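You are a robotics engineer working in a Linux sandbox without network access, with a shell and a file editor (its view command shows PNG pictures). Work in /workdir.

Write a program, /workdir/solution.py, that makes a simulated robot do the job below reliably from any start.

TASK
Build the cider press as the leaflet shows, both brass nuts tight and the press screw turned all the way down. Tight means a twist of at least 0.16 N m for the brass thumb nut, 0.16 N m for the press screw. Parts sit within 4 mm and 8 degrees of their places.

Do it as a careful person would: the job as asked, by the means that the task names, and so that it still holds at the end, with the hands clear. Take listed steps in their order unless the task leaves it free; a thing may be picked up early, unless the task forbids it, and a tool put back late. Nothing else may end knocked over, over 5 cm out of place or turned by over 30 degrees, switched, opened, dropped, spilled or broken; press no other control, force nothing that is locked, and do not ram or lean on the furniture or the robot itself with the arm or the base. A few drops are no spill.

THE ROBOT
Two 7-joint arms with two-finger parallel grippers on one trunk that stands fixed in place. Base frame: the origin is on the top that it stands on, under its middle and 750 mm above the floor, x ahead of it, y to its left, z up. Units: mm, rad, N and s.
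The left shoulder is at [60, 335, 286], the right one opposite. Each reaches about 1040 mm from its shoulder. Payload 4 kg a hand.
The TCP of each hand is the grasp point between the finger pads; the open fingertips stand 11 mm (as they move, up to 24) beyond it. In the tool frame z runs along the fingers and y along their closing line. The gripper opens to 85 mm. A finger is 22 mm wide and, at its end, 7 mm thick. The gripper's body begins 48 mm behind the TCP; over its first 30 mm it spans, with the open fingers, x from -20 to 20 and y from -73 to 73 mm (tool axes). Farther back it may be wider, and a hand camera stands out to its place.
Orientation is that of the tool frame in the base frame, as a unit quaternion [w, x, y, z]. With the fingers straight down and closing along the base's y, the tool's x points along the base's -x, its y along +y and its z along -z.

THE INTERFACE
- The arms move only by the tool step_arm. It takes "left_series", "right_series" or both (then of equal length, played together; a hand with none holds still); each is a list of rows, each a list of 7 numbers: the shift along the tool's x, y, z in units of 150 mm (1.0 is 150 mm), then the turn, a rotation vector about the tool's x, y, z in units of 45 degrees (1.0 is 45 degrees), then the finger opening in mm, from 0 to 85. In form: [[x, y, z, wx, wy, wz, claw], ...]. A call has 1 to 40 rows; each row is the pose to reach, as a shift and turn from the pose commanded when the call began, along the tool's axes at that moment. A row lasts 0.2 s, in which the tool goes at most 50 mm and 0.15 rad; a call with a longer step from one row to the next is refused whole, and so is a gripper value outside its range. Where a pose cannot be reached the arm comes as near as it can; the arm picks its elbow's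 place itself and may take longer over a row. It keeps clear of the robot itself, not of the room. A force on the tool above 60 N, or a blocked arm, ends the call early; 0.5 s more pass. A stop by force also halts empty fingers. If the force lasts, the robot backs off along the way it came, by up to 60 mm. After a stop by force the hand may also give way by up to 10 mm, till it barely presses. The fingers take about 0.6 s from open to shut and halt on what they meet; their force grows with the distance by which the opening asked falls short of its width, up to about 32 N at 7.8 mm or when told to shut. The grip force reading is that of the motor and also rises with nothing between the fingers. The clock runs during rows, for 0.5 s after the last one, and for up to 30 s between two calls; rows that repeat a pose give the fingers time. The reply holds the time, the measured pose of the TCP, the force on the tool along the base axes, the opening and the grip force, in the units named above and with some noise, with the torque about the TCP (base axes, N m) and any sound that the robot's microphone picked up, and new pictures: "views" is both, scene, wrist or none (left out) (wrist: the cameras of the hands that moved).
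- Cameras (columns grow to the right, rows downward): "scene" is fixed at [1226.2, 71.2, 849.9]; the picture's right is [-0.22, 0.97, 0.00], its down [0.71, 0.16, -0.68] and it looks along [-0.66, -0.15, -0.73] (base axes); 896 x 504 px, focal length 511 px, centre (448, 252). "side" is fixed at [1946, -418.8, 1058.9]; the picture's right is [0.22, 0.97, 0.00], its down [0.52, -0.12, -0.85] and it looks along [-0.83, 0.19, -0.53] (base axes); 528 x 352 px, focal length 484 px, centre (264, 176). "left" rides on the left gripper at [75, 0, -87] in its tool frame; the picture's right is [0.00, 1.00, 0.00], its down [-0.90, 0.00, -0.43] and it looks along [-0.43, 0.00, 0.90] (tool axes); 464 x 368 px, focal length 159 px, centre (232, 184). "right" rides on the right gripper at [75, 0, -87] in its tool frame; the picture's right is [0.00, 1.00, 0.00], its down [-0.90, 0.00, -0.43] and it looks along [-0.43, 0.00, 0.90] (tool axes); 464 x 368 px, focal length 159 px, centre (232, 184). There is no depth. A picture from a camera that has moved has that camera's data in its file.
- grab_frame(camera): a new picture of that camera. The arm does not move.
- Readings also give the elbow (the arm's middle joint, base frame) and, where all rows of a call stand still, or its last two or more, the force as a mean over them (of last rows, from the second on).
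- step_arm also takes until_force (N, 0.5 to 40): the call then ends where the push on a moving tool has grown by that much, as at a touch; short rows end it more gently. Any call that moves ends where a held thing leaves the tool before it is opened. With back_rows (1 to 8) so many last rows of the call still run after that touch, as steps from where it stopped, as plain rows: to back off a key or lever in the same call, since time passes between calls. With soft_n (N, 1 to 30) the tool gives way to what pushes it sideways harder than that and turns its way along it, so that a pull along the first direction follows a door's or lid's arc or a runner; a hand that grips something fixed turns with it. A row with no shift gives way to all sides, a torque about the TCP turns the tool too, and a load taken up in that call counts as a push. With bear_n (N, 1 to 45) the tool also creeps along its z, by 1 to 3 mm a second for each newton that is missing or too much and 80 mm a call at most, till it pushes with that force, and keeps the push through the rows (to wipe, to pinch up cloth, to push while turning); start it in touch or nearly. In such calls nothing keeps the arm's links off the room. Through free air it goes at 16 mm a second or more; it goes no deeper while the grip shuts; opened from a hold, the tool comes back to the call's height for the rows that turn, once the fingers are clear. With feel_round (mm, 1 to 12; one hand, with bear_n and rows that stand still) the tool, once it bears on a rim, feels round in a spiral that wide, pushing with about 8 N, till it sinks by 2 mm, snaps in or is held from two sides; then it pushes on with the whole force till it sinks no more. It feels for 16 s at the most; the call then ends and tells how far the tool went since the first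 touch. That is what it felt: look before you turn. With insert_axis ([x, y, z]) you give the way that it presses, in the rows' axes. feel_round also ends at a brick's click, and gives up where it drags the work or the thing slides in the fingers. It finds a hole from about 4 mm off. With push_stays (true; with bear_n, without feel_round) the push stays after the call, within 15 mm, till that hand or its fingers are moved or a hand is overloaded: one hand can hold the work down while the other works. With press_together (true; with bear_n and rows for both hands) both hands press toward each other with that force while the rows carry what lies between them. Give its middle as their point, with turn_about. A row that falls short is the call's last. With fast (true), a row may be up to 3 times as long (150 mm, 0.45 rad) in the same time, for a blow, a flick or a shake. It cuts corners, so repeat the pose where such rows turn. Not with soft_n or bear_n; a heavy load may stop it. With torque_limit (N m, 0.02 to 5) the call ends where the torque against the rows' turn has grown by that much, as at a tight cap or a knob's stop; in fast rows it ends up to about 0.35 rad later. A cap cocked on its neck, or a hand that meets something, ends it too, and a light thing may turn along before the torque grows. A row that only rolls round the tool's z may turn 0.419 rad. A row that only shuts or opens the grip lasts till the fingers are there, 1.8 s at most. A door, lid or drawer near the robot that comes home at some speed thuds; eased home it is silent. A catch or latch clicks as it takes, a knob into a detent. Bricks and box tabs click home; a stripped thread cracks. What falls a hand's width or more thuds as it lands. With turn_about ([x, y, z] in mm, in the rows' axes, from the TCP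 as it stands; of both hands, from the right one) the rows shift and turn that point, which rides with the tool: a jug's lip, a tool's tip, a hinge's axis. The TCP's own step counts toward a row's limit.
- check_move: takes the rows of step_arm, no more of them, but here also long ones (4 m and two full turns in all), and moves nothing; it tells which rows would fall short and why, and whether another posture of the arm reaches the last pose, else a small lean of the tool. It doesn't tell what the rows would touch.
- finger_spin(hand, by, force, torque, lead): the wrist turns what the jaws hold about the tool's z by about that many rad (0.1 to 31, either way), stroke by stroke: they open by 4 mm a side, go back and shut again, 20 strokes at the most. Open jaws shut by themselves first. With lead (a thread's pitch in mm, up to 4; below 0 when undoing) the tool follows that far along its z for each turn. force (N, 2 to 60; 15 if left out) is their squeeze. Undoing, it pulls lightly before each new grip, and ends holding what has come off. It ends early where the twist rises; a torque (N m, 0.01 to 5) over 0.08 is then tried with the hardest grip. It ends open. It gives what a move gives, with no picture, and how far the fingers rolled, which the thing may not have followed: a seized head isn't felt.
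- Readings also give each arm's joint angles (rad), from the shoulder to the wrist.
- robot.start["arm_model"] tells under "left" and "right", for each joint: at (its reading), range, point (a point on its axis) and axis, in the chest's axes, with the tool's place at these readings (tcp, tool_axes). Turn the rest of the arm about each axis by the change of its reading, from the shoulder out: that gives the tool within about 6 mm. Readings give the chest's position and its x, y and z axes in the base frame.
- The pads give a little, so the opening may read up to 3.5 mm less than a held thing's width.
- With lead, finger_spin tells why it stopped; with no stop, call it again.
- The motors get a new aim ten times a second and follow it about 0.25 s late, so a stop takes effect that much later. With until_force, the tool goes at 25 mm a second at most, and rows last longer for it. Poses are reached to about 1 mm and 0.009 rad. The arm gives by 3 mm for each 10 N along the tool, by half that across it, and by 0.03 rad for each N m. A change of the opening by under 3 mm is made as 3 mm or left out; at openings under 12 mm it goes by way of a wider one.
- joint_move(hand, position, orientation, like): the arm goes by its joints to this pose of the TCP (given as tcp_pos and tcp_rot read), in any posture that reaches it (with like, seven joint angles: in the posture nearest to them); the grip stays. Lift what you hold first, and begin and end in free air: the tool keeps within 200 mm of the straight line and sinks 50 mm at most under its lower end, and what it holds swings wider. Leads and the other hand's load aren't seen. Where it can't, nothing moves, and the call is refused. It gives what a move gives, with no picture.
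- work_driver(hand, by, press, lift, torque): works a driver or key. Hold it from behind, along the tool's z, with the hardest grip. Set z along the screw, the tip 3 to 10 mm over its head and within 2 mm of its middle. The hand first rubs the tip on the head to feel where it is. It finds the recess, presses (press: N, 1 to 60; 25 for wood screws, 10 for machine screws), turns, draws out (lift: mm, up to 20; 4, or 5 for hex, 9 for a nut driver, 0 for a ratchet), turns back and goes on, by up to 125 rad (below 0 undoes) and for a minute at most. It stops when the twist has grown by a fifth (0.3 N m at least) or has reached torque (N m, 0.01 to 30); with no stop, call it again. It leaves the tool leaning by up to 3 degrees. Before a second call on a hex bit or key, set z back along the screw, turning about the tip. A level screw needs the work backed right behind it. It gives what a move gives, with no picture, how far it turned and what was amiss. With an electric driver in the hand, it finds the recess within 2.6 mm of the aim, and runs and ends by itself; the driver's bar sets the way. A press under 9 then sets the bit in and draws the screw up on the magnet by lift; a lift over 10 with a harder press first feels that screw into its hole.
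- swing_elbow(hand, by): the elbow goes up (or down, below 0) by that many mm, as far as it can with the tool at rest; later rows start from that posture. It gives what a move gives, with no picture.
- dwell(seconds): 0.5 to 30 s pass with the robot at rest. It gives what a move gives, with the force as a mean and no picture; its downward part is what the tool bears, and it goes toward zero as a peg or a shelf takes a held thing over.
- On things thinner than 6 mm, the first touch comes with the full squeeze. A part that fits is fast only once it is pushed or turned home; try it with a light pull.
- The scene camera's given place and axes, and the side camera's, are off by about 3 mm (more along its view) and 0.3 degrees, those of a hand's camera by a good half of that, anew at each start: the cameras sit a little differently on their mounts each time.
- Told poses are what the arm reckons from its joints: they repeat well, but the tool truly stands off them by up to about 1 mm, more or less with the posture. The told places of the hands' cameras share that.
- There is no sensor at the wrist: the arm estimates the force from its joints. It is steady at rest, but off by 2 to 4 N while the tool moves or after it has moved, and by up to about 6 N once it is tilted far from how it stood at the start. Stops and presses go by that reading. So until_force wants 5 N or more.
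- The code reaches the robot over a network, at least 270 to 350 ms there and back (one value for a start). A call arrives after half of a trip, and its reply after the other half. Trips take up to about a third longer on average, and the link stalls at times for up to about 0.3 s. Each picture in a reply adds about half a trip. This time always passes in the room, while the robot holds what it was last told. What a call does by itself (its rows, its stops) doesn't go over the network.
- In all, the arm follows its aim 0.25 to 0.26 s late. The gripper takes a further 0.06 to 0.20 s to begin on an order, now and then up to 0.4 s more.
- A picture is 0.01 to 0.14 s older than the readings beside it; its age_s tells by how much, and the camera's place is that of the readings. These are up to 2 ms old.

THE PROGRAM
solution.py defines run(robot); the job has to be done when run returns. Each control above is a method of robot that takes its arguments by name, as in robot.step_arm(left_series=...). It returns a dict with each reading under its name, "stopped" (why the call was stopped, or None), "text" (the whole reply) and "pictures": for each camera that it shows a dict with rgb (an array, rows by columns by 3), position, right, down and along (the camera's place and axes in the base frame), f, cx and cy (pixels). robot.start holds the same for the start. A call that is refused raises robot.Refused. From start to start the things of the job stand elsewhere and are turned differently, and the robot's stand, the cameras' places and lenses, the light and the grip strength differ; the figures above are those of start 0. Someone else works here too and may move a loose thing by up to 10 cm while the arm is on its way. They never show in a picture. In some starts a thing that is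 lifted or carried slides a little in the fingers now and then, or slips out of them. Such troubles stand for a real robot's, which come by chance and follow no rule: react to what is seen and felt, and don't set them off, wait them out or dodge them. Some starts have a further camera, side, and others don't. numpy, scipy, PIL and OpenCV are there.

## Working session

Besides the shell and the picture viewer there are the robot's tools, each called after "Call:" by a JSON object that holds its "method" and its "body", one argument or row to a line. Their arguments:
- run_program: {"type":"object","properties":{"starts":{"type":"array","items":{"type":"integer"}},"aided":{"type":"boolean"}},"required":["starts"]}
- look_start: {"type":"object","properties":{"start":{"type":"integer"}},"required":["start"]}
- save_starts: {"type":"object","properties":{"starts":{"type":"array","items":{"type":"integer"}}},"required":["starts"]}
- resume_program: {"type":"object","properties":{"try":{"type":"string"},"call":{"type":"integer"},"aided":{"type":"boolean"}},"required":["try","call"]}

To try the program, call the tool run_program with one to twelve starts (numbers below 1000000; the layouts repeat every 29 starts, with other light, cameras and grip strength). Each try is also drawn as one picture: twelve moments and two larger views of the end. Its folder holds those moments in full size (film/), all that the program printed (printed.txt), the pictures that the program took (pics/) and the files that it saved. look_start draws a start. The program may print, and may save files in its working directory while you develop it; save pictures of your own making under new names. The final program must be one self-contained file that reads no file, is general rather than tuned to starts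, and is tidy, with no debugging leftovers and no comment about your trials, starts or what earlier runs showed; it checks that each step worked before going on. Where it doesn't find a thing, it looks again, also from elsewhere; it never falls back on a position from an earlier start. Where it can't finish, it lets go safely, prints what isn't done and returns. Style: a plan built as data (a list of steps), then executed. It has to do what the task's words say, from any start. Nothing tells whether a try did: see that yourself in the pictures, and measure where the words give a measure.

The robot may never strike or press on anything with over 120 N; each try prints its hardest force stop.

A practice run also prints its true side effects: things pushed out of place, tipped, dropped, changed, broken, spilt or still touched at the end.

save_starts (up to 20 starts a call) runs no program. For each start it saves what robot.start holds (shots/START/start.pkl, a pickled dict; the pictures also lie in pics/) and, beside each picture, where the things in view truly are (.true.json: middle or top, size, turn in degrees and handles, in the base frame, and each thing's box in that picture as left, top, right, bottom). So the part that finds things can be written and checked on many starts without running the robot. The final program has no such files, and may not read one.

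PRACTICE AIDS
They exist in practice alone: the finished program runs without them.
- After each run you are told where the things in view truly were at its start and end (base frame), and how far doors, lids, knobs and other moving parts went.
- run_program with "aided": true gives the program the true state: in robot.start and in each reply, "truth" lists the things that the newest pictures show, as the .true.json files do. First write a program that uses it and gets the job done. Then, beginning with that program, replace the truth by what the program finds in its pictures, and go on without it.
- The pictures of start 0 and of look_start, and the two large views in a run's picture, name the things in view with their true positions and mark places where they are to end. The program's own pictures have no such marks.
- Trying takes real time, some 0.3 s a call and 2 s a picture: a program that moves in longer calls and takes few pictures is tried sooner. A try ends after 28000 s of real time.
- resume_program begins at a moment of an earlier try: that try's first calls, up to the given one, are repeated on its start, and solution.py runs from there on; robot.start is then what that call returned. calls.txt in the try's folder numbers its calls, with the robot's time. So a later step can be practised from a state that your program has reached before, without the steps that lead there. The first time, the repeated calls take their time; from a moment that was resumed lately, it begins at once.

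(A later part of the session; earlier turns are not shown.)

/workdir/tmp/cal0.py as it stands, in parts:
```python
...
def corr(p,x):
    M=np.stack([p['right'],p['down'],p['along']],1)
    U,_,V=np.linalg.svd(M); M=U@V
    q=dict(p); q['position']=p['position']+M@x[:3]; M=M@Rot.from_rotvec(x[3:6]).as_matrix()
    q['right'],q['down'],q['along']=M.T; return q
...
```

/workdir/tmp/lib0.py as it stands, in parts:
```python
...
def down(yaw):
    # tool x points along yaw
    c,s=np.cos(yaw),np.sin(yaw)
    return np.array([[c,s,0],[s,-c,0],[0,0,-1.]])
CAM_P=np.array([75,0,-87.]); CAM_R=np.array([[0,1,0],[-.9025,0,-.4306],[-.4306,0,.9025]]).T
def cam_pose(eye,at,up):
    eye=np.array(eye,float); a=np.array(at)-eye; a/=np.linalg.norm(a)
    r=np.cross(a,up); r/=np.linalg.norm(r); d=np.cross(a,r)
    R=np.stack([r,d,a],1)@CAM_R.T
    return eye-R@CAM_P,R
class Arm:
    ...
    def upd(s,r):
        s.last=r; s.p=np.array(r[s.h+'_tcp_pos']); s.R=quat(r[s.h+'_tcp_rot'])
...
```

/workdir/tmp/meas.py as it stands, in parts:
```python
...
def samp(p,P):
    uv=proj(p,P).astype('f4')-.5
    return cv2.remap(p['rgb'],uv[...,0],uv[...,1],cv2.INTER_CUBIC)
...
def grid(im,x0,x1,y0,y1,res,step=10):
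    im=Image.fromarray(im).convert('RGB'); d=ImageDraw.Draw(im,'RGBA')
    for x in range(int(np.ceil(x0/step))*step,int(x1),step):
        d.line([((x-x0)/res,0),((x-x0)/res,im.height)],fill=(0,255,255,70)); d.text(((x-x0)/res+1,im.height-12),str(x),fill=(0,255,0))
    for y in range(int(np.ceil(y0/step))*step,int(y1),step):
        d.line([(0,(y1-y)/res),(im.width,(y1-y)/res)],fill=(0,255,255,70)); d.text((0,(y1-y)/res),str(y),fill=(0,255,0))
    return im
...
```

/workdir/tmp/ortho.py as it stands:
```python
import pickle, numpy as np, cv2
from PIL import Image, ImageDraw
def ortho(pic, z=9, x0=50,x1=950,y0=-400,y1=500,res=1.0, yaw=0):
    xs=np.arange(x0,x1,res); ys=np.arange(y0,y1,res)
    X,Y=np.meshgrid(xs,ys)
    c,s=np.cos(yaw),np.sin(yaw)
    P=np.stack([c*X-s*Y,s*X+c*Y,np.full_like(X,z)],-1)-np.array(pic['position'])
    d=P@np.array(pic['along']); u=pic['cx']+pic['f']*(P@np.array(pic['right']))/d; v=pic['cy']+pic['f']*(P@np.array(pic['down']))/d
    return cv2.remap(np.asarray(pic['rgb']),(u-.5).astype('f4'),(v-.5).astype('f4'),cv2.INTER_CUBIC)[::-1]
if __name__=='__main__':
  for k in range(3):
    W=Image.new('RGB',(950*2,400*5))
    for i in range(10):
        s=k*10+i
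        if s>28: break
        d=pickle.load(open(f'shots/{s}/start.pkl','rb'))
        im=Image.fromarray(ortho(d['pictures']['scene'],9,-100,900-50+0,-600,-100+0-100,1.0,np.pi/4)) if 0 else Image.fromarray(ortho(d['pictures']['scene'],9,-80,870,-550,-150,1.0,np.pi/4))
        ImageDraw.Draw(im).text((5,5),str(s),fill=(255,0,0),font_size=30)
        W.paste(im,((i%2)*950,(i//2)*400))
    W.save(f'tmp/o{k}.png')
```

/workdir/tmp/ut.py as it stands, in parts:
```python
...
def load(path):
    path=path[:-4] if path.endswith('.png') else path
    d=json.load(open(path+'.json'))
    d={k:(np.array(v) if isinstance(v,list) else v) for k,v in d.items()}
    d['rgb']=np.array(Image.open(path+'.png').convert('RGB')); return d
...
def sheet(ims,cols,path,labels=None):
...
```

View /workdir/tmp/a.png

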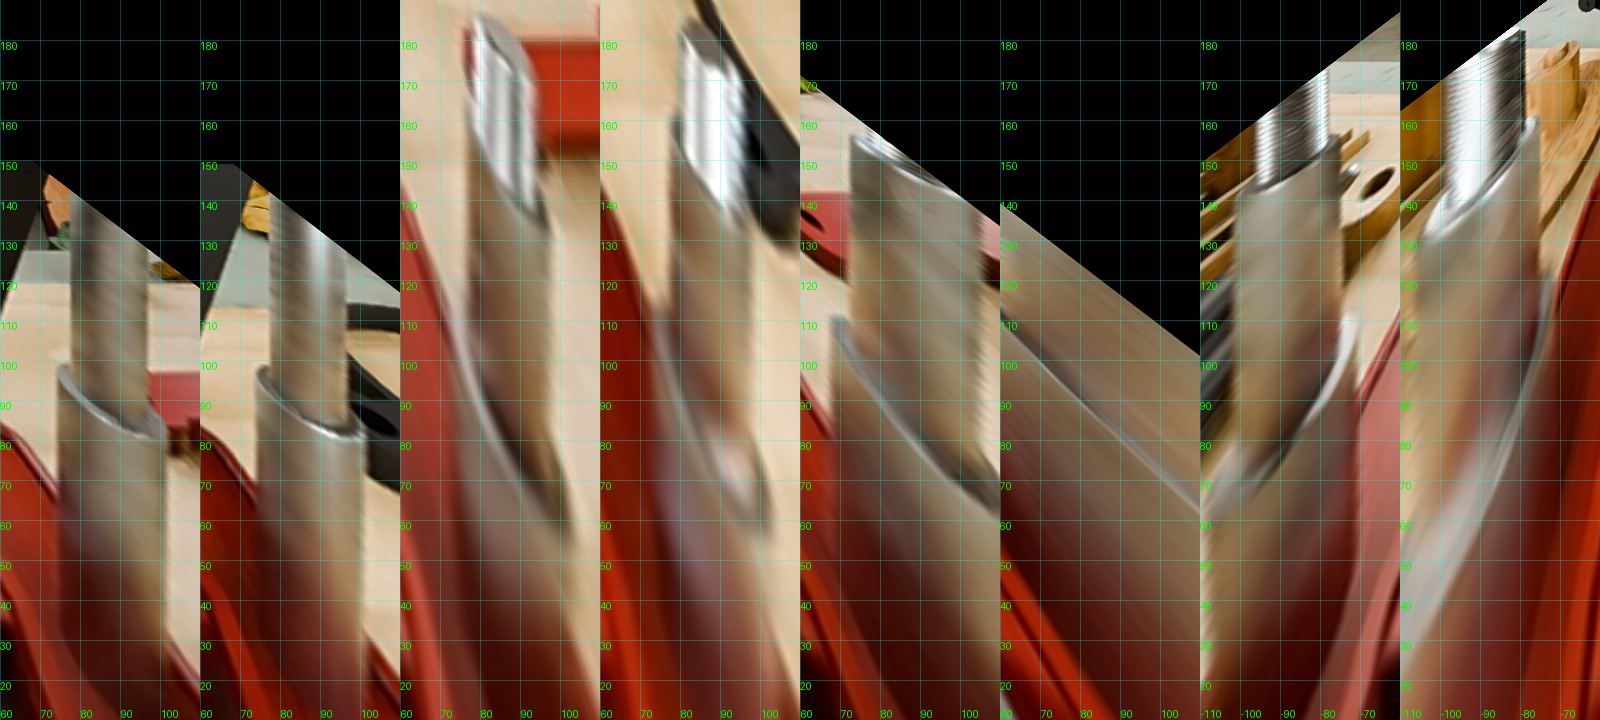

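View /workdir/tmp/b.png

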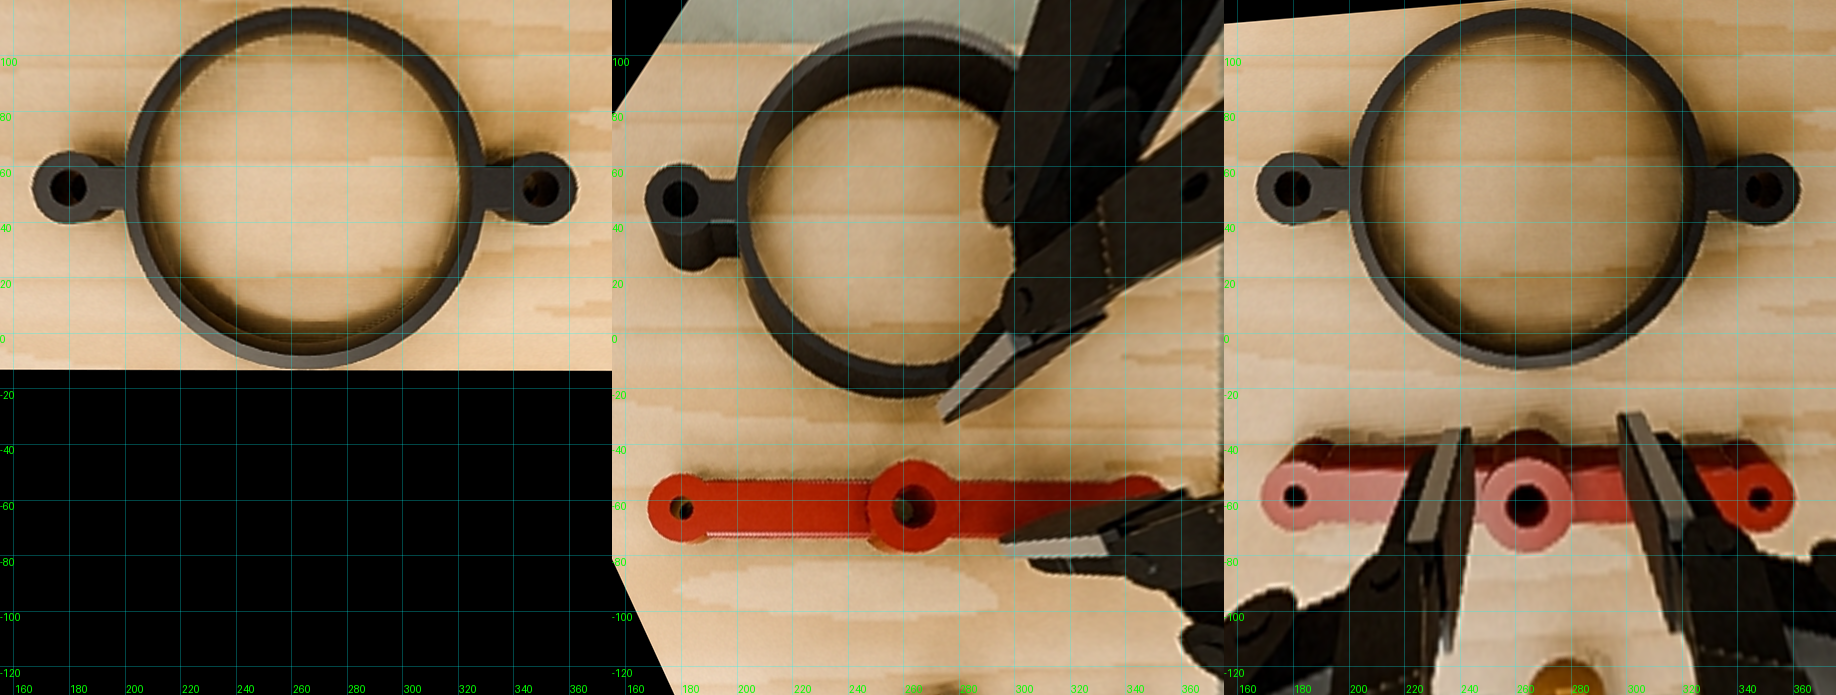

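```bash
cd /workdir
cat tmp/lib0.py > solution.py; cat >> solution.py <<'EOF'
class Arm2(Arm):
    def __init__(s,robot,h):
        super().__init__(robot,h); s.cp=s.p.copy(); s.cR=s.R.copy()
    def cmd(s,p,R=None,claw=None,step=45,views='none',hold=0,**k):
        if R is None: R=s.cR
        if claw is not None: s.claw=claw
        d=s.cR.T@(np.array(p)-s.cp); w=Rot.from_matrix(s.cR.T@R).as_rotvec()
        n=int(max(1,np.ceil(np.linalg.norm(d)/step),np.ceil(np.linalg.norm(w)/.14)))
        rows=[[*(d*i/n/150),*(w*i/n/(np.pi/4)),s.claw] for i in list(range(1,n+1))+[n]*hold]
        r=s.r.step_arm(**{s.h+'_series':[[float(x) for x in r] for r in rows]},views=views,**k)
        s.upd(r); s.cp=np.array(p,float); s.cR=R
        print(s.h[0],np.round(p,1),'err',np.round(s.p-p,1),np.round(Rot.from_matrix(s.R@R.T).as_rotvec()*1000),r['stopped'],r['time_s'],r[s.h+'_force'],r[s.h+'_grip_width'],r[s.h+'_grasp_force'])
        return r
    def settle(s,p,R,n=3):
        for i in range(n):
            e=np.array(p)-s.p
            s.cmd(s.cp+e,R@s.R.T@s.cR,hold=1)
            print('    left',np.round(s.p-p,2),np.round(Rot.from_matrix(s.R@R.T).as_rotvec()*1000))
def run(robot):
    L=Arm2(robot,'left'); R=Arm2(robot,'right')
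    D=lambda a:down(np.radians(a))
    R.cmd((450,-200,330),D(90))
    # left camera looks at right gripper
    p,Rm=cam_pose((450,20,420),(450,-200,420),(0,0,1))
    Rm=D(90)@Rot.from_euler('y',-50,degrees=True).as_matrix()
    L.cmd((480,150,350),D(250))
    L.cmd((480,150,350),D(330))
    L.cmd((480,150,350),D(400))
    Rm=D(90)@Rot.from_euler('y',-55,degrees=True).as_matrix()
    L.cmd(np.array((450,0,450))-Rm@CAM_P,Rm,views='wrist')
    R.cmd((450,-200,330),D(0)); robot.grab_frame(camera='left')
    R.cmd((450,-200,330),D(0),claw=18,hold=4); robot.grab_frame(camera='left')
    R.cmd((450,-200,330),D(-90)); robot.grab_frame(camera='left')
    R.cmd((372,-215,200),D(-45),claw=26,views='wrist')
    R.cmd((372,-215,135),D(-45),views='wrist')
    R.settle((372,-215,135),D(-45))
    R.cmd(R.cp+[0,0,-37],views='wrist')
    r=R.cmd(R.cp,claw=0,views='wrist'); print(r['text'])
    R.cmd(R.cp+[0,0,120],views='wrist')
    R.cmd((450,-200,400),D(0),views='both'); robot.grab_frame(camera='left')
    c=np.array([484.1,11.2]); a=np.radians(45-75)
    T=np.array([*(c+52*np.array([np.cos(a),np.sin(a)])),41+89+3])
    Rm=down(a+np.pi/2)
    R.cmd((T[0],T[1],280),Rm,views='wrist')
    R.cmd(T+[0,0,10],Rm,views='wrist')
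    R.settle(T,Rm,4)
    r=R.cmd(R.cp+[0,0,-30],until_force=8,views='wrist',step=5); print(r['text'])
    R.cmd(R.cp,hold=2)
    R.cmd(R.cp,claw=18,views='wrist')
    R.cmd(R.cp+[0,0,60],views='both')
EOF
```

```text
(no output)
```

Call:
{"method": "run_program", "body": {
  "starts": [0],
  "aided": true
}}

```text
start 0: the program ran to its end; ended at 51 s after 31 calls; force stops 0; side effects: none; picture: runs/005_start0/film.png
truly, at the start (base frame, mm): oak stave middle [283.0, -304.0, 53.0], turned 45.0 degrees; oak stave middle [313.0, -274.0, 53.0], turned 45.0 degrees; oak stave middle [342.0, -245.0, 53.0], turned 45.0 degrees; oak stave middle [372.0, -215.0, 53.0], turned 45.0 degrees; oak stave middle [241.0, -262.0, 53.0], turned 45.0 degrees; oak stave middle [270.0, -232.0, 53.0], turned 45.0 degrees; oak stave middle [300.0, -202.0, 53.0], turned 45.0 degrees; oak stave middle [330.0, -172.0, 53.0], turned 45.0 degrees; oak stave middle [198.0, -219.0, 53.0], turned 45.0 degrees; oak stave middle [228.0, -189.0, 53.0], turned 45.0 degrees; oak stave middle [257.0, -160.0, 53.0], turned 45.0 degrees; oak stave middle [287.0, -130.0, 53.0], turned 45.0 degrees; iron hoop middle [635.0, 235.0, 17.0], turned 45.0 degrees; oak plunger middle [322.0, -60.0, 53.0], turned 45.0 degrees; thrust cap middle [792.0, 101.0, 17.0], turned 62.0 degrees; press beam middle [716.0, 154.0, 18.0], turned 45.0 degrees
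truly, at the end (base frame, mm): oak stave middle [283.0, -304.0, 53.0], turned 45.0 degrees; oak stave middle [313.0, -274.0, 53.0], turned 45.0 degrees; oak stave middle [342.0, -245.0, 53.0], turned 45.0 degrees; oak stave middle [553.0, -86.0, 20.0], turned 108.0 degrees; oak stave middle [241.0, -262.0, 53.0], turned 45.0 degrees; oak stave middle [270.0, -232.0, 53.0], turned 45.0 degrees; oak stave middle [300.0, -202.0, 53.0], turned 45.0 degrees; oak stave middle [330.0, -172.0, 53.0], turned 45.0 degrees; oak stave middle [198.0, -219.0, 53.0], turned 45.0 degrees; oak stave middle [228.0, -189.0, 53.0], turned 45.0 degrees; oak stave middle [257.0, -160.0, 53.0], turned 45.0 degrees; oak stave middle [287.0, -130.0, 53.0], turned 45.0 degrees; iron hoop middle [635.0, 235.0, 17.0], turned 45.0 degrees; oak plunger middle [322.0, -60.0, 53.0], turned 45.0 degrees; thrust cap middle [792.0, 101.0, 17.0], turned 62.0 degrees; press beam middle [716.0, 154.0, 18.0], turned 45.0 degrees
hest axes: [[1.0, 0.0, 0.0], [0.0, 1.0, 0.0], [0.0, 0.0, 1.0]]
r [ 372.2 -214.1  218.3] err [-0.4 -0.1  0.7] [ 0.  0. -4.] None 35.5 [0.3, -0.5, -1.2] 9.9 32.0
r [ 450 -200  400] err [0.  0.  0.8] [ 4.  0. -2.] None 37.7 [-0.2, -0.5, -1.2] 9.9 32.3
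r [529.1 -14.8 280. ] err [ -35.4 -100.5   66.1] [  79.  -11. -535.] None 40.2 [-5.1, -25.1, 10.1] 9.9 31.9
r [529.1 -14.8 143. ] err [ -35.9 -100.2  203. ] [  79.  -11. -535.] None 41.3 [-5.5, -24.0, 10.4] 9.9 31.9
r [565.1  85.4 -70. ] err [ -67.6 -195.5  404.6] [  150.   -28. -1039.] None 42.5 [-7.1, -22.7, 13.1] 9.9 31.8
    left [-31.63 -95.3  201.6 ] [  70.  -16. -504.]
r [ 596.7  180.7 -271.6] err [ -99.2 -290.9  606.4] [  219.   -42. -1543.] None 43.5 [-7.1, -22.8, 13.2] 9.9 32.0
    left [-31.63 -95.4  201.8 ] [  70.  -16. -504.]
r [ 628.3  276.1 -473.4] err [-130.8 -386.3  808.1] [  287.   -56. -2048.] None 44.5 [-7.0, -22.8, 13.0] 9.9 32.0
    left [-31.63 -95.4  201.7 ] [  70.  -16. -504.]
r [ 660.   371.5 -675.1] err [-162.5 -481.7 1009.8] [  355.   -70. -2552.] None 45.5 [-7.1, -22.9, 13.2] 9.9 31.4
    left [-31.63 -95.4  201.7 ] [  70.  -16. -504.]
r [ 660.   371.5 -705.1] err [-162.1 -481.8 1039.5] [  357.   -72. -2552.] None 46.5 [-7.6, -22.0, 12.5] 9.9 31.3
time_s: 46.5
left_tcp_pos: [465.9, -81.9, 428.6]
left_tcp_rot: [0.305, 0.636, 0.65, -0.282]
left_force: [8.6, 23.9, -9.4]
left_wrist_torque: [-0.15, 0.64, 0.83]
left_grip_width: 85.5
left_grasp_force: 0.1
left_joint angles: [0.438, 0.297, 0.021, 1.457, -0.866, 1.101, -1.714]
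left_elbow: [173.9, 283.1, 688.1]
right_tcp_pos: [497.9, -110.3, 334.4]
right_tcp_rot: [-0.025, 0.963, 0.268, 0.025]
right_force: [-7.6, -22.0, 12.5]
right_wrist_torque: [2.72, -1.08, 0.12]
right_grip_width: 9.9
right_grasp_force: 31.3
right_joint angles: [0.021, 0.475, -0.7, 1.265, 0.272, 1.44, -0.138]
right_elbow: [249.1, -333.0, 662.1]
right hand out of reach, approached as far as the arm can: row 1 (row 1: the arm would meet the other arm; short by 4.0 mm and 0.0 rad)
right joints allow a turn about the tool's z of: [0.873, -2.443]
chest position: [-0.1, -0.0, 285.8]
chest axes: [[1.0, 0.0, 0.0], [0.0, 1.0, 0.0], [0.0, 0.0, 1.0]]
r [ 660.   371.5 -705.1] err [-162.1 -481.8 1039.4] [  357.   -72. -2552.] None 48.0 [-7.5, -22.2, 12.4] 9.9 32.4
r [ 660.   371.5 -705.1] err [-162.8 -481.7 1039.2] [  354.   -72. -2548.] None 49.7 [-6.3, -21.5, 12.3] 17.9 0.1
r [ 660.   371.5 -645.1] err [-162.9 -482.2  981.5] [  352.   -72. -2550.] None 50.9 [-5.3, -21.5, 10.5] 17.9 0.1
```

```bash
cd /workdir; grep -E "^(r |l |    left|right hand|right joints)" runs/005_start0/printed.txt | head -22| cut -c1-150; cd tmp; python3 - <<'EOF'
from ut import *
f=sorted(glob.glob('../runs/005_start0/pics/*.png'))[4:]
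print([x.split('/')[-1][:-4] for x in f])
f=[x for x in f if 'scene' not in x and 'side' not in x]
f=f[:4]+f[5:9]+[x for x in f[9:] if 'left' in x][:1]
sheet([Image.open(x).resize((603,478),Image.LANCZOS) for x in f],3,'a.png',[x.split('/')[-1][:-4] for x in f])
EOF
```

```text
r [ 450 -200  330] err [-0.2  0.1 -0.2] [-7.  4. -6.] None 3.1 [-0.1, -1.8, -0.4] 85.1 0.1
l [480 150 350] err [ 0.  -0.3  0. ] [-3.  0.  4.] None 5.7 [-0.7, -1.1, 0.3] 85.1 0.0
l [480 150 350] err [ 0.  -0.3 -0.1] [-4.  1.  4.] None 8.5 [0.4, -0.5, 0.9] 85.1 0.1
l [480 150 350] err [ 0.2 -0.1  0.1] [ 1. -2. -2.] None 11.1 [0.2, 0.2, 0.2] 85.1 0.1
l [ 450.  -114.3  461.5] err [-0.7  0.3 -0.1] [ 3.  1. -2.] None 13.9 [1.2, 2.5, 2.0] 85.1 0.0
r [ 450 -200  330] err [-0.1  0.3 -0.1] [ 2.  2. -6.] None 17.3 [-0.2, 0.6, -1.0] 85.1 0.2
r [ 450 -200  330] err [-0.1  0.1 -0.2] [ 2.  2. -2.] None 20.1 [-0.3, 0.6, -1.1] 17.9 0.0
r [ 450 -200  330] err [-0.4 -0.6 -0.3] [-4. -1. -3.] None 23.7 [0.7, -0.4, -0.9] 17.9 0.1
r [ 372 -215  200] err [ 0.1  0.1 -0.3] [ 1.  2. -2.] None 26.2 [0.9, 0.4, 1.0] 25.8 0.0
r [ 372 -215  135] err [-0.6 -0.2 -0.5] [-0.  4. -3.] None 27.7 [0.3, -0.5, 0.9] 25.8 0.1
r [ 372.6 -214.8  135.5] err [-0.3 -0.6 -0.5] [ 1. -3.  3.] None 29.0 [-0.6, 0.1, 0.3] 25.8 0.1
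    left [ 0.3 -0.4  0. ] [ 1. -7.  6.]
r [ 372.3 -214.4  135.5] err [-0.2 -0.9 -0.3] [ 2. -1. -0.] None 30.2 [0.0, -0.7, 0.3] 25.8 0.0
    left [ 0.1 -0.3  0.2] [ 1.  2. -3.]
r [ 372.2 -214.1  135.3] err [-0.1  0.1  0.2] [ 1.  2. -4.] None 31.4 [-0.1, -0.8, 0.3] 25.8 0.1
    left [0.1 1.  0.5] [-1.  3. -3.]
r [ 372.2 -214.1   98.3] err [ 0.2 -0.2  0.1] [ 1.  2. -5.] None 32.4 [0.7, -0.9, -0.6] 25.8 0.0
r [ 372.2 -214.1   98.3] err [0.  0.1 0.2] [ 1.  2. -4.] None 34.0 [0.8, -1.0, -0.2] 9.9 31.6
right joints allow a turn about the tool's z of: [3.142, -5.585]
r [ 372.2 -214.1  218.3] err [-0.4 -0.1  0.7] [ 0.  0. -4.] None 35.5 [0.3, -0.5, -1.2] 9.9 32.0
r [ 450 -200  400] err [0.  0.  0.8] [ 4.  0. -2.] None 37.7 [-0.2, -0.5, -1.2] 9.9 32.3
r [529.1 -14.8 280. ] err [ -35.4 -100.5   66.1] [  79.  -11. -535.] None 40.2 [-5.1, -25.1, 10.1] 9.9 31.9
['007_left', '010_left', '012_left', '015_left', '016_right', '017_right', '022_right', '023_right', '024_right', '026_right', '026_scene', '027_left', '028_right', '029_right', '035_right', '037_right', '039_right', '039_scene']
```

View /workdir/tmp/a.png

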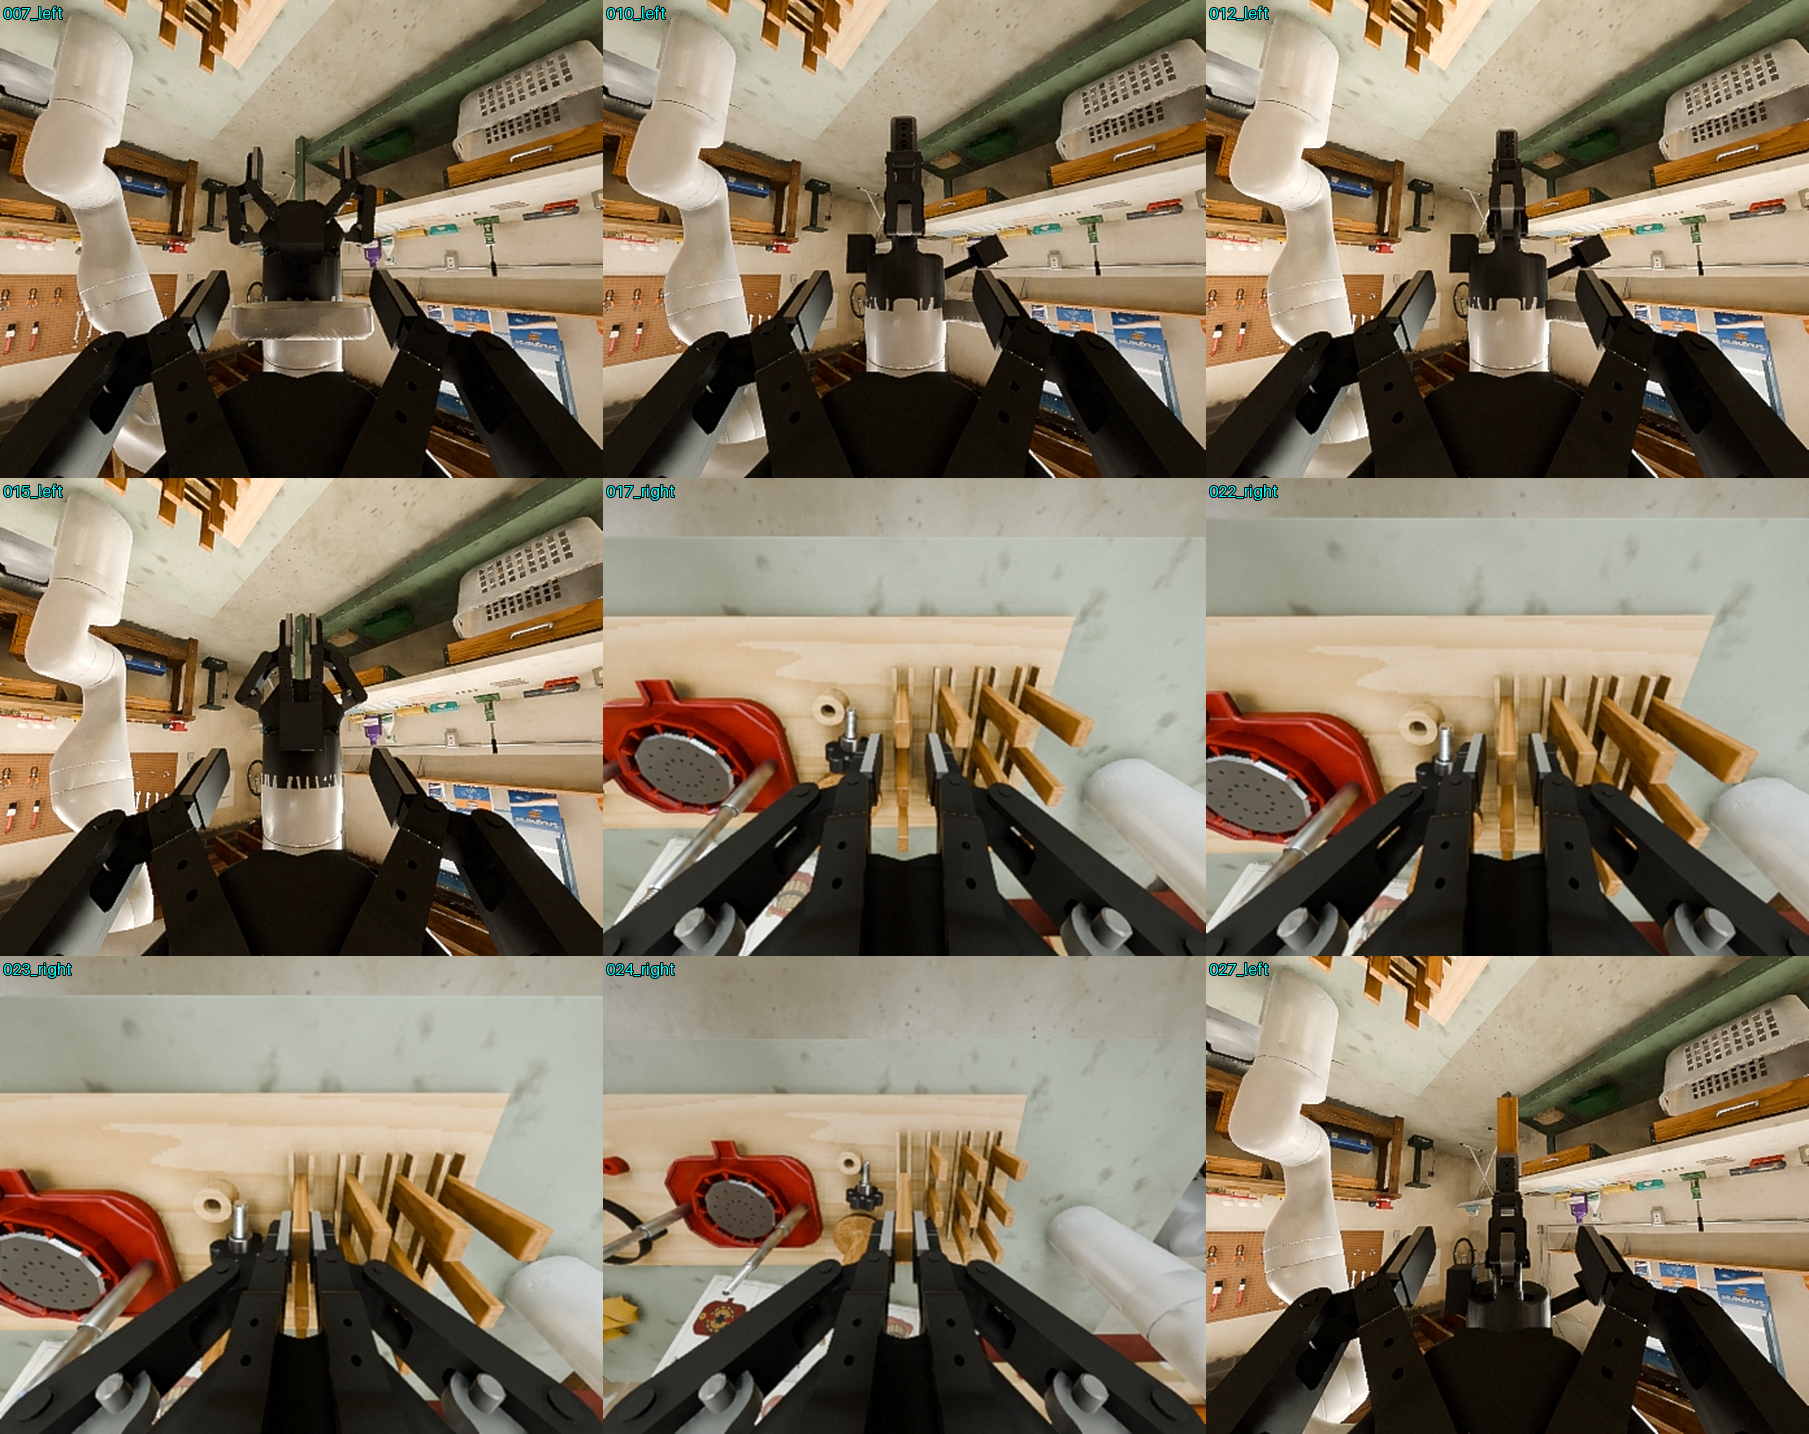

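```bash
cd /workdir/tmp; python3 - <<'EOF'
from meas import *
def raw(n):
    f=glob.glob(f'../runs/005_start0/pics/{n:03d}_left.png')[0]; p=corr(load(f),XL[6:12]); p['rgb']=(255*(p['rgb']/255.)**.5).astype('u1'); return p
ims=[]
b=(-110,110,-190,90)
for n,z,y in((7,330,-220),(15,330,-220),(12,330,-200),(27,400,-200)):
    x0,x1,z0,z1=b;res=.48
    X,Z=np.meshgrid(np.arange(x0,x1,res)+res/2,np.arange(z1,z0,-res)-res/2)
    ims.append(grid(samp(raw(n),np.stack([450+X,X*0+y,z-Z],-1)),*b,res,20))
sheet(ims,4,'a.png')
EOF
```

```text
(no output)
```

View /workdir/tmp/a.png

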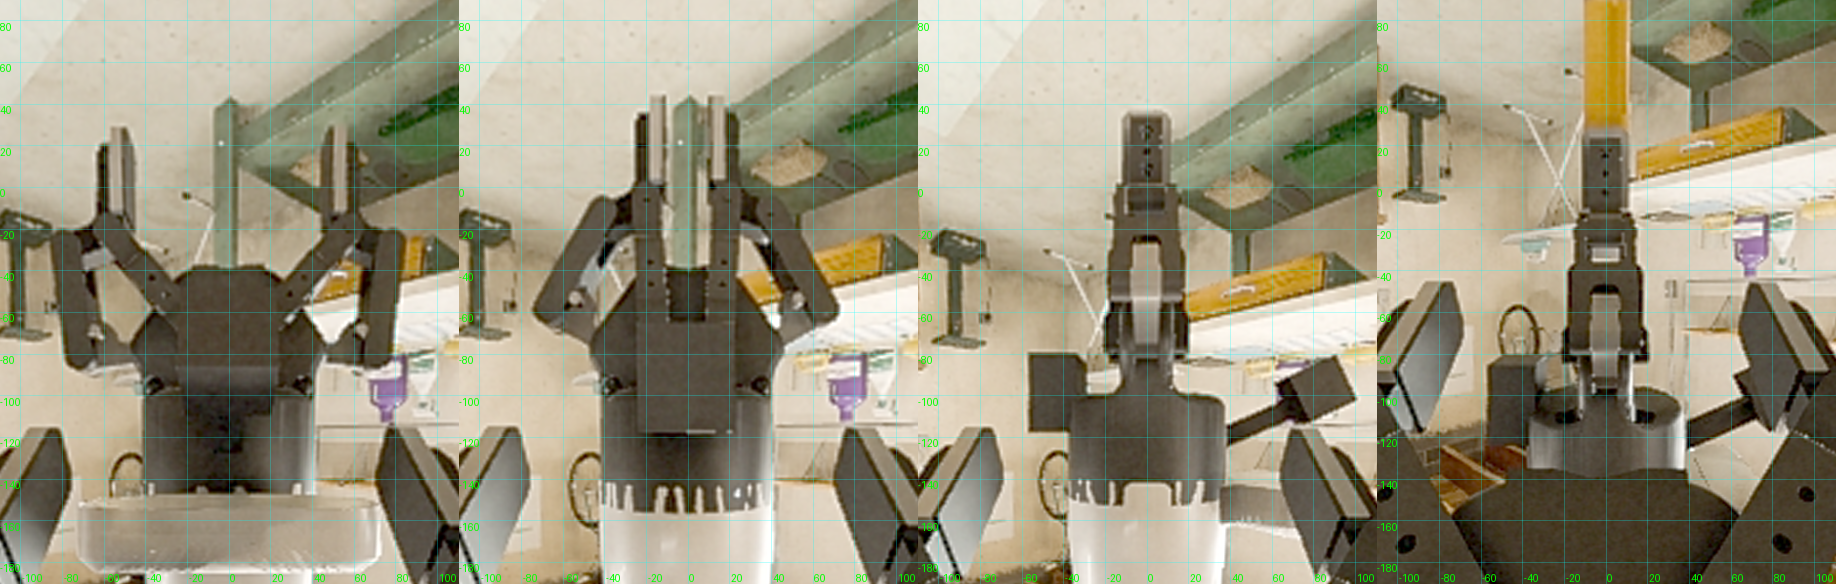

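```bash
cd /workdir; mkdir -p src
cat > src/10_geometry.py <<'EOF'
import itertools
from collections import namedtuple

import cv2
import numpy as np
from scipy import ndimage, optimize
from scipy.spatial.transform import Rotation


class Trouble(Exception):
    """A step did not work out."""


class Lost(Trouble):
    """The hand no longer holds its part."""


# ---------------------------------------------------------------- geometry
# Poses are 4 x 4 matrices; lengths are in mm, angles in rad.

X, Y, Z = np.eye(3)
DEG = np.pi / 180


def frame(axes=None, origin=(0, 0, 0)):
    pose = np.eye(4)
    if axes is not None:
        pose[:3, :3] = axes
    pose[:3, 3] = origin
    return pose


def shift(*offset):
    return frame(None, np.ravel(offset))


def turn(vector):
    return frame(Rotation.from_rotvec(vector).as_matrix())


def twist(values):
    """The pose of a shift and a rotation vector, given as six numbers."""
    return shift(values[:3]) @ turn(values[3:])


def untwist(pose):
    return np.r_[pose[:3, 3], Rotation.from_matrix(pose[:3, :3]).as_rotvec()]


def inverse(pose):
    return frame(pose[:3, :3].T, -pose[:3, :3].T @ pose[:3, 3])


def carry(pose, points):
    return np.asarray(points, float) @ pose[:3, :3].T + pose[:3, 3]


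def unit(vectors):
    return vectors / (np.linalg.norm(vectors, axis=-1, keepdims=True) + 1e-12)


def angle_between(a, b):
    return np.arccos(np.clip(unit(a) @ unit(b), -1, 1))


def swing(a, b):
    """The shortest turn that takes direction a to direction b."""
    return turn(unit(np.cross(a, b)) * angle_between(a, b))


def heading(vector):
    return np.arctan2(vector[1], vector[0])


def circle(radius, angles, z=0.0):
    angles = np.asarray(angles, float)
    return np.stack([radius * np.cos(angles), radius * np.sin(angles), np.full_like(angles, z)], -1)


def pointing_down(yaw):
    """Fingers straight down, the camera's side of the hand toward yaw."""
    return turn(Z * yaw) @ turn(X * np.pi)


def spaced(low, high, step):
    """The middles of even pieces of about this size."""
    count = max(1, int(round((high - low) / step)))
    return low + (np.arange(count) + 0.5) * (high - low) / count


def slab_span(start, way, low, high):
    """Where rays enter and leave the layer between two values of a coordinate."""
    way = np.where(np.abs(way) < 1e-9, 1e-9, way)
    a, b = (low - start) / way, (high - start) / way
    return np.minimum(a, b), np.maximum(a, b)


class Block:
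    """A box along the axes of its owner."""

    def __init__(self, x, y, z):
        self.low, self.high = np.sort(np.array([x, y, z], float)).T
        self.middle, self.half = (self.low + self.high) / 2, (self.high - self.low) / 2

    def distance(self, points):
        out = np.abs(points - self.middle) - self.half
        return np.linalg.norm(np.maximum(out, 0), axis=-1) + np.minimum(out.max(-1), 0)

    def hides(self, points, eye, margin):
        enter, leave = slab_span(points, eye - points, self.low - margin, self.high + margin)
        return np.maximum(enter.max(1), 0) < np.minimum(leave.min(1), 1)

    def edges(self, eye, step):
        """Points on the edges, and the edges' directions there."""
        for axis in range(3):
            run = spaced(self.low[axis], self.high[axis], step)
            for corner in itertools.product((-1, 1), repeat=2):
                points = np.tile(self.middle + np.insert(corner, axis, 0) * self.half, (len(run), 1))
                points[:, axis] = run
                yield points, np.tile(np.eye(3)[axis], (len(run), 1))

    def skin(self, step):
        ticks = [np.linspace(a, b, int((b - a) / step) + 2) for a, b in zip(self.low, self.high)]
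        points = np.stack(np.meshgrid(*ticks), -1).reshape(-1, 3)
        return points[self.distance(points) > -1e-6]


class Round:
    """A cylinder along the z axis of its owner, bored through if bore is given."""

    def __init__(self, radius, z, at=(0, 0), bore=0.0):
        self.radius, self.bore, self.z = radius, bore, z
        self.foot = np.array([at[0], at[1], 0.0])

    def distance(self, points):
        local = points - self.foot
        out = np.hypot(local[..., 0], local[..., 1])
        side = np.maximum(out - self.radius, self.bore - out) if self.bore else out - self.radius
        end = np.maximum(self.z[0] - local[..., 2], local[..., 2] - self.z[1])
        return np.hypot(np.maximum(side, 0), np.maximum(end, 0)) + np.minimum(np.maximum(side, end), 0)

    def hides(self, points, eye, margin):
        start, way = points - self.foot, eye - points
        square = (way[:, :2] ** 2).sum(1) + 1e-9
        nearest = -(start[:, :2] * way[:, :2]).sum(1) / square
        miss = (start[:, :2] ** 2).sum(1) - nearest ** 2 * square
        outer, inner = (np.sqrt(np.maximum(r ** 2 - miss, 0) / square)
                        for r in (self.radius + margin, max(self.bore - margin, 0) if self.bore else 0))
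        enter, leave = slab_span(start[:, 2], way[:, 2], self.z[0] - margin, self.z[1] + margin)
        enter = np.maximum(np.maximum(enter, nearest - outer), 0)
        leave = np.minimum(np.minimum(leave, nearest + outer), 1)
        return (enter < leave) & ((enter < nearest - inner) | (leave > nearest + inner))

    def edges(self, eye, step):
        """Points on the rims and on the two outlines seen from the eye, and the directions there."""
        for radius, z in itertools.product(filter(None, (self.radius, self.bore)), self.z):
            angles = spaced(0, 2 * np.pi, min(step / radius, 0.5))
            yield self.foot + circle(radius, angles, z), circle(1, angles + np.pi / 2)
        toward = eye - self.foot
        if np.hypot(*toward[:2]) > self.radius:
            run = spaced(*self.z, step)[:, None] * Z
            for side in (-1, 1):
                angle = heading(toward) + side * np.arccos(self.radius / np.hypot(*toward[:2]))
                yield self.foot + circle(self.radius, angle) + run, np.tile(Z, (len(run), 1))

    def skin(self, step):
        heights = np.linspace(*self.z, int((self.z[1] - self.z[0]) / step) + 2)
        rings = [(self.radius, z) for z in heights]
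        rings += itertools.product(spaced(self.bore, self.radius, step), self.z)
        return self.foot + np.concatenate([circle(r, spaced(0, 2 * np.pi, min(step / r, 1)), z) for r, z in rings])


def distance_to(solids, points):
    return np.min([solid.distance(points) for solid in solids], 0)


def hidden_by(solids, points, eye, margin):
    return np.any([solid.hides(points, eye, margin) for solid in solids], 0)


def skin_of(solids, step):
    return np.concatenate([solid.skin(step) for solid in solids])
EOF
cat > tmp/t_base.py <<'EOF'
import sys,pickle,json; sys.path.insert(0,'/workdir/tmp')
exec(open('/workdir/src/10_geometry.py').read())
from ut import sheet
from ortho import ortho
ims=[]
for s in range(29):
    d=pickle.load(open(f'/workdir/shots/{s}/start.pkl','rb'))
    print(s,np.round(d['left_tcp_pos']),np.round(d['right_tcp_pos']),np.round(d['left_joint angles'],1),np.round(d['pictures']['scene']['position']),d['pictures']['scene']['f'],d['pictures']['left']['f'],d['chest position'])
for s in (4,13,8,16,27,22):
    d=pickle.load(open(f'/workdir/shots/{s}/start.pkl','rb'))
    ims.append(d['pictures']['left']['rgb'][:260])
    ims.append(d['pictures']['right']['rgb'][:260])
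sheet(ims,4,'/workdir/tmp/a.png')
EOF
python3 tmp/t_base.py | head -16
```

```text
0 [443. 124. 314.] [ 452. -302.  323.] [ 0.   0.4 -0.7  1.5  0.2  1.4  2.4] [1226.   71.  850.] 511.1 158.9 [-0.1, -0.0, 285.8]
1 [482. 251. 321.] [ 499. -336.  244.] [-0.5  0.5 -1.1  1.4  0.4  1.5  2.6] [1217.   26.  812.] 542.4 158.9 [-0.1, 0.1, 285.9]
2 [440. 135. 314.] [ 459. -292.  284.] [ 0.   0.4 -0.7  1.5  0.2  1.4  2.5] [1220.  216.  717.] 492.9 158.9 [-0.0, 0.2, 285.8]
3 [436. 145. 348.] [ 498. -335.  244.] [-0.1  0.3 -0.7  1.4  0.2  1.5  2.5] [1078.  198.  914.] 482.4 158.9 [-0.1, -0.0, 285.8]
4 [449.  96. 270.] [ 490. -356.  260.] [ 0.2  0.4 -0.5  1.5  0.2  1.3  2.4] [1127.  323.  761.] 505.4 158.9 [0.1, -0.1, 286.0]
5 [541.  46. 311.] [ 456. -296.  299.] [ 0.4  0.6 -0.3  1.   0.2  1.6  2.5] [1169.  142.  823.] 509.0 158.9 [-0.0, -0.1, 286.0]
6 [359. 113. 364.] [ 452. -303.  306.] [ 0.3  0.2 -0.4  1.5  0.1  1.5  2.4] [1292.   90.  726.] 536.9 158.9 [0.1, -0.1, 286.0]
7 [453.  77. 361.] [ 412. -204.  356.] [ 0.4  0.4 -0.3  1.2  0.1  1.6  2.5] [1069.  235.  924.] 441.3 158.9 [0.1, 0.1, 285.9]
8 [536.  91. 268.] [ 444. -314.  318.] [ 0.2  0.6 -0.5  1.2  0.3  1.4  2.5] [1258.   50.  764.] 515.9 158.9 [-0.1, 0.1, 285.9]
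9 [420. 185. 346.] [ 498. -335.  244.] [-0.1  0.2 -0.7  1.5  0.2  1.4  2.6] [1150.  135.  930.] 456.6 158.9 [0.0, 0.0, 285.8]
10 [457.  56. 369.] [ 386. -250.  355.] [ 0.6  0.4 -0.   1.1  0.   1.6  2.5] [1377.  -53. 1205.] 675.8 158.9 [-0.0, 0.1, 285.7]
11 [433. 156. 292.] [ 499. -336.  293.] [-0.1  0.3 -0.7  1.6  0.2  1.3  2.5] [1504.  233. 1029.] 692.4 158.9 [-0.1, -0.0, 285.8]
12 [405. 218. 345.] [ 499. -336.  244.] [-0.7  0.4 -1.4  1.6  0.4  1.5  2.4] [1321.  134.  674.] 602.5 158.9 [0.0, -0.1, 285.9]
13 [366.  87. 334.] [ 374. -267.  319.] [ 0.5  0.2 -0.3  1.5  0.1  1.4  2.4] [ 443. -925. 1064.] 692.4 158.9 [-0.1, -0.1, 285.8]
14 [369.  74. 354.] [ 513. -357.  270.] [ 0.5  0.2 -0.3  1.5  0.1  1.5  2.4] [1075.  319.  863.] 454.3 158.9 [-0.1, 0.1, 285.9]
15 [418. 188. 288.] [ 499. -336.  288.] [-0.2  0.3 -0.8  1.7  0.2  1.3  2.6] [1626.  120.  793.] 692.4 158.9 [0.0, -0.0, 285.7]
```

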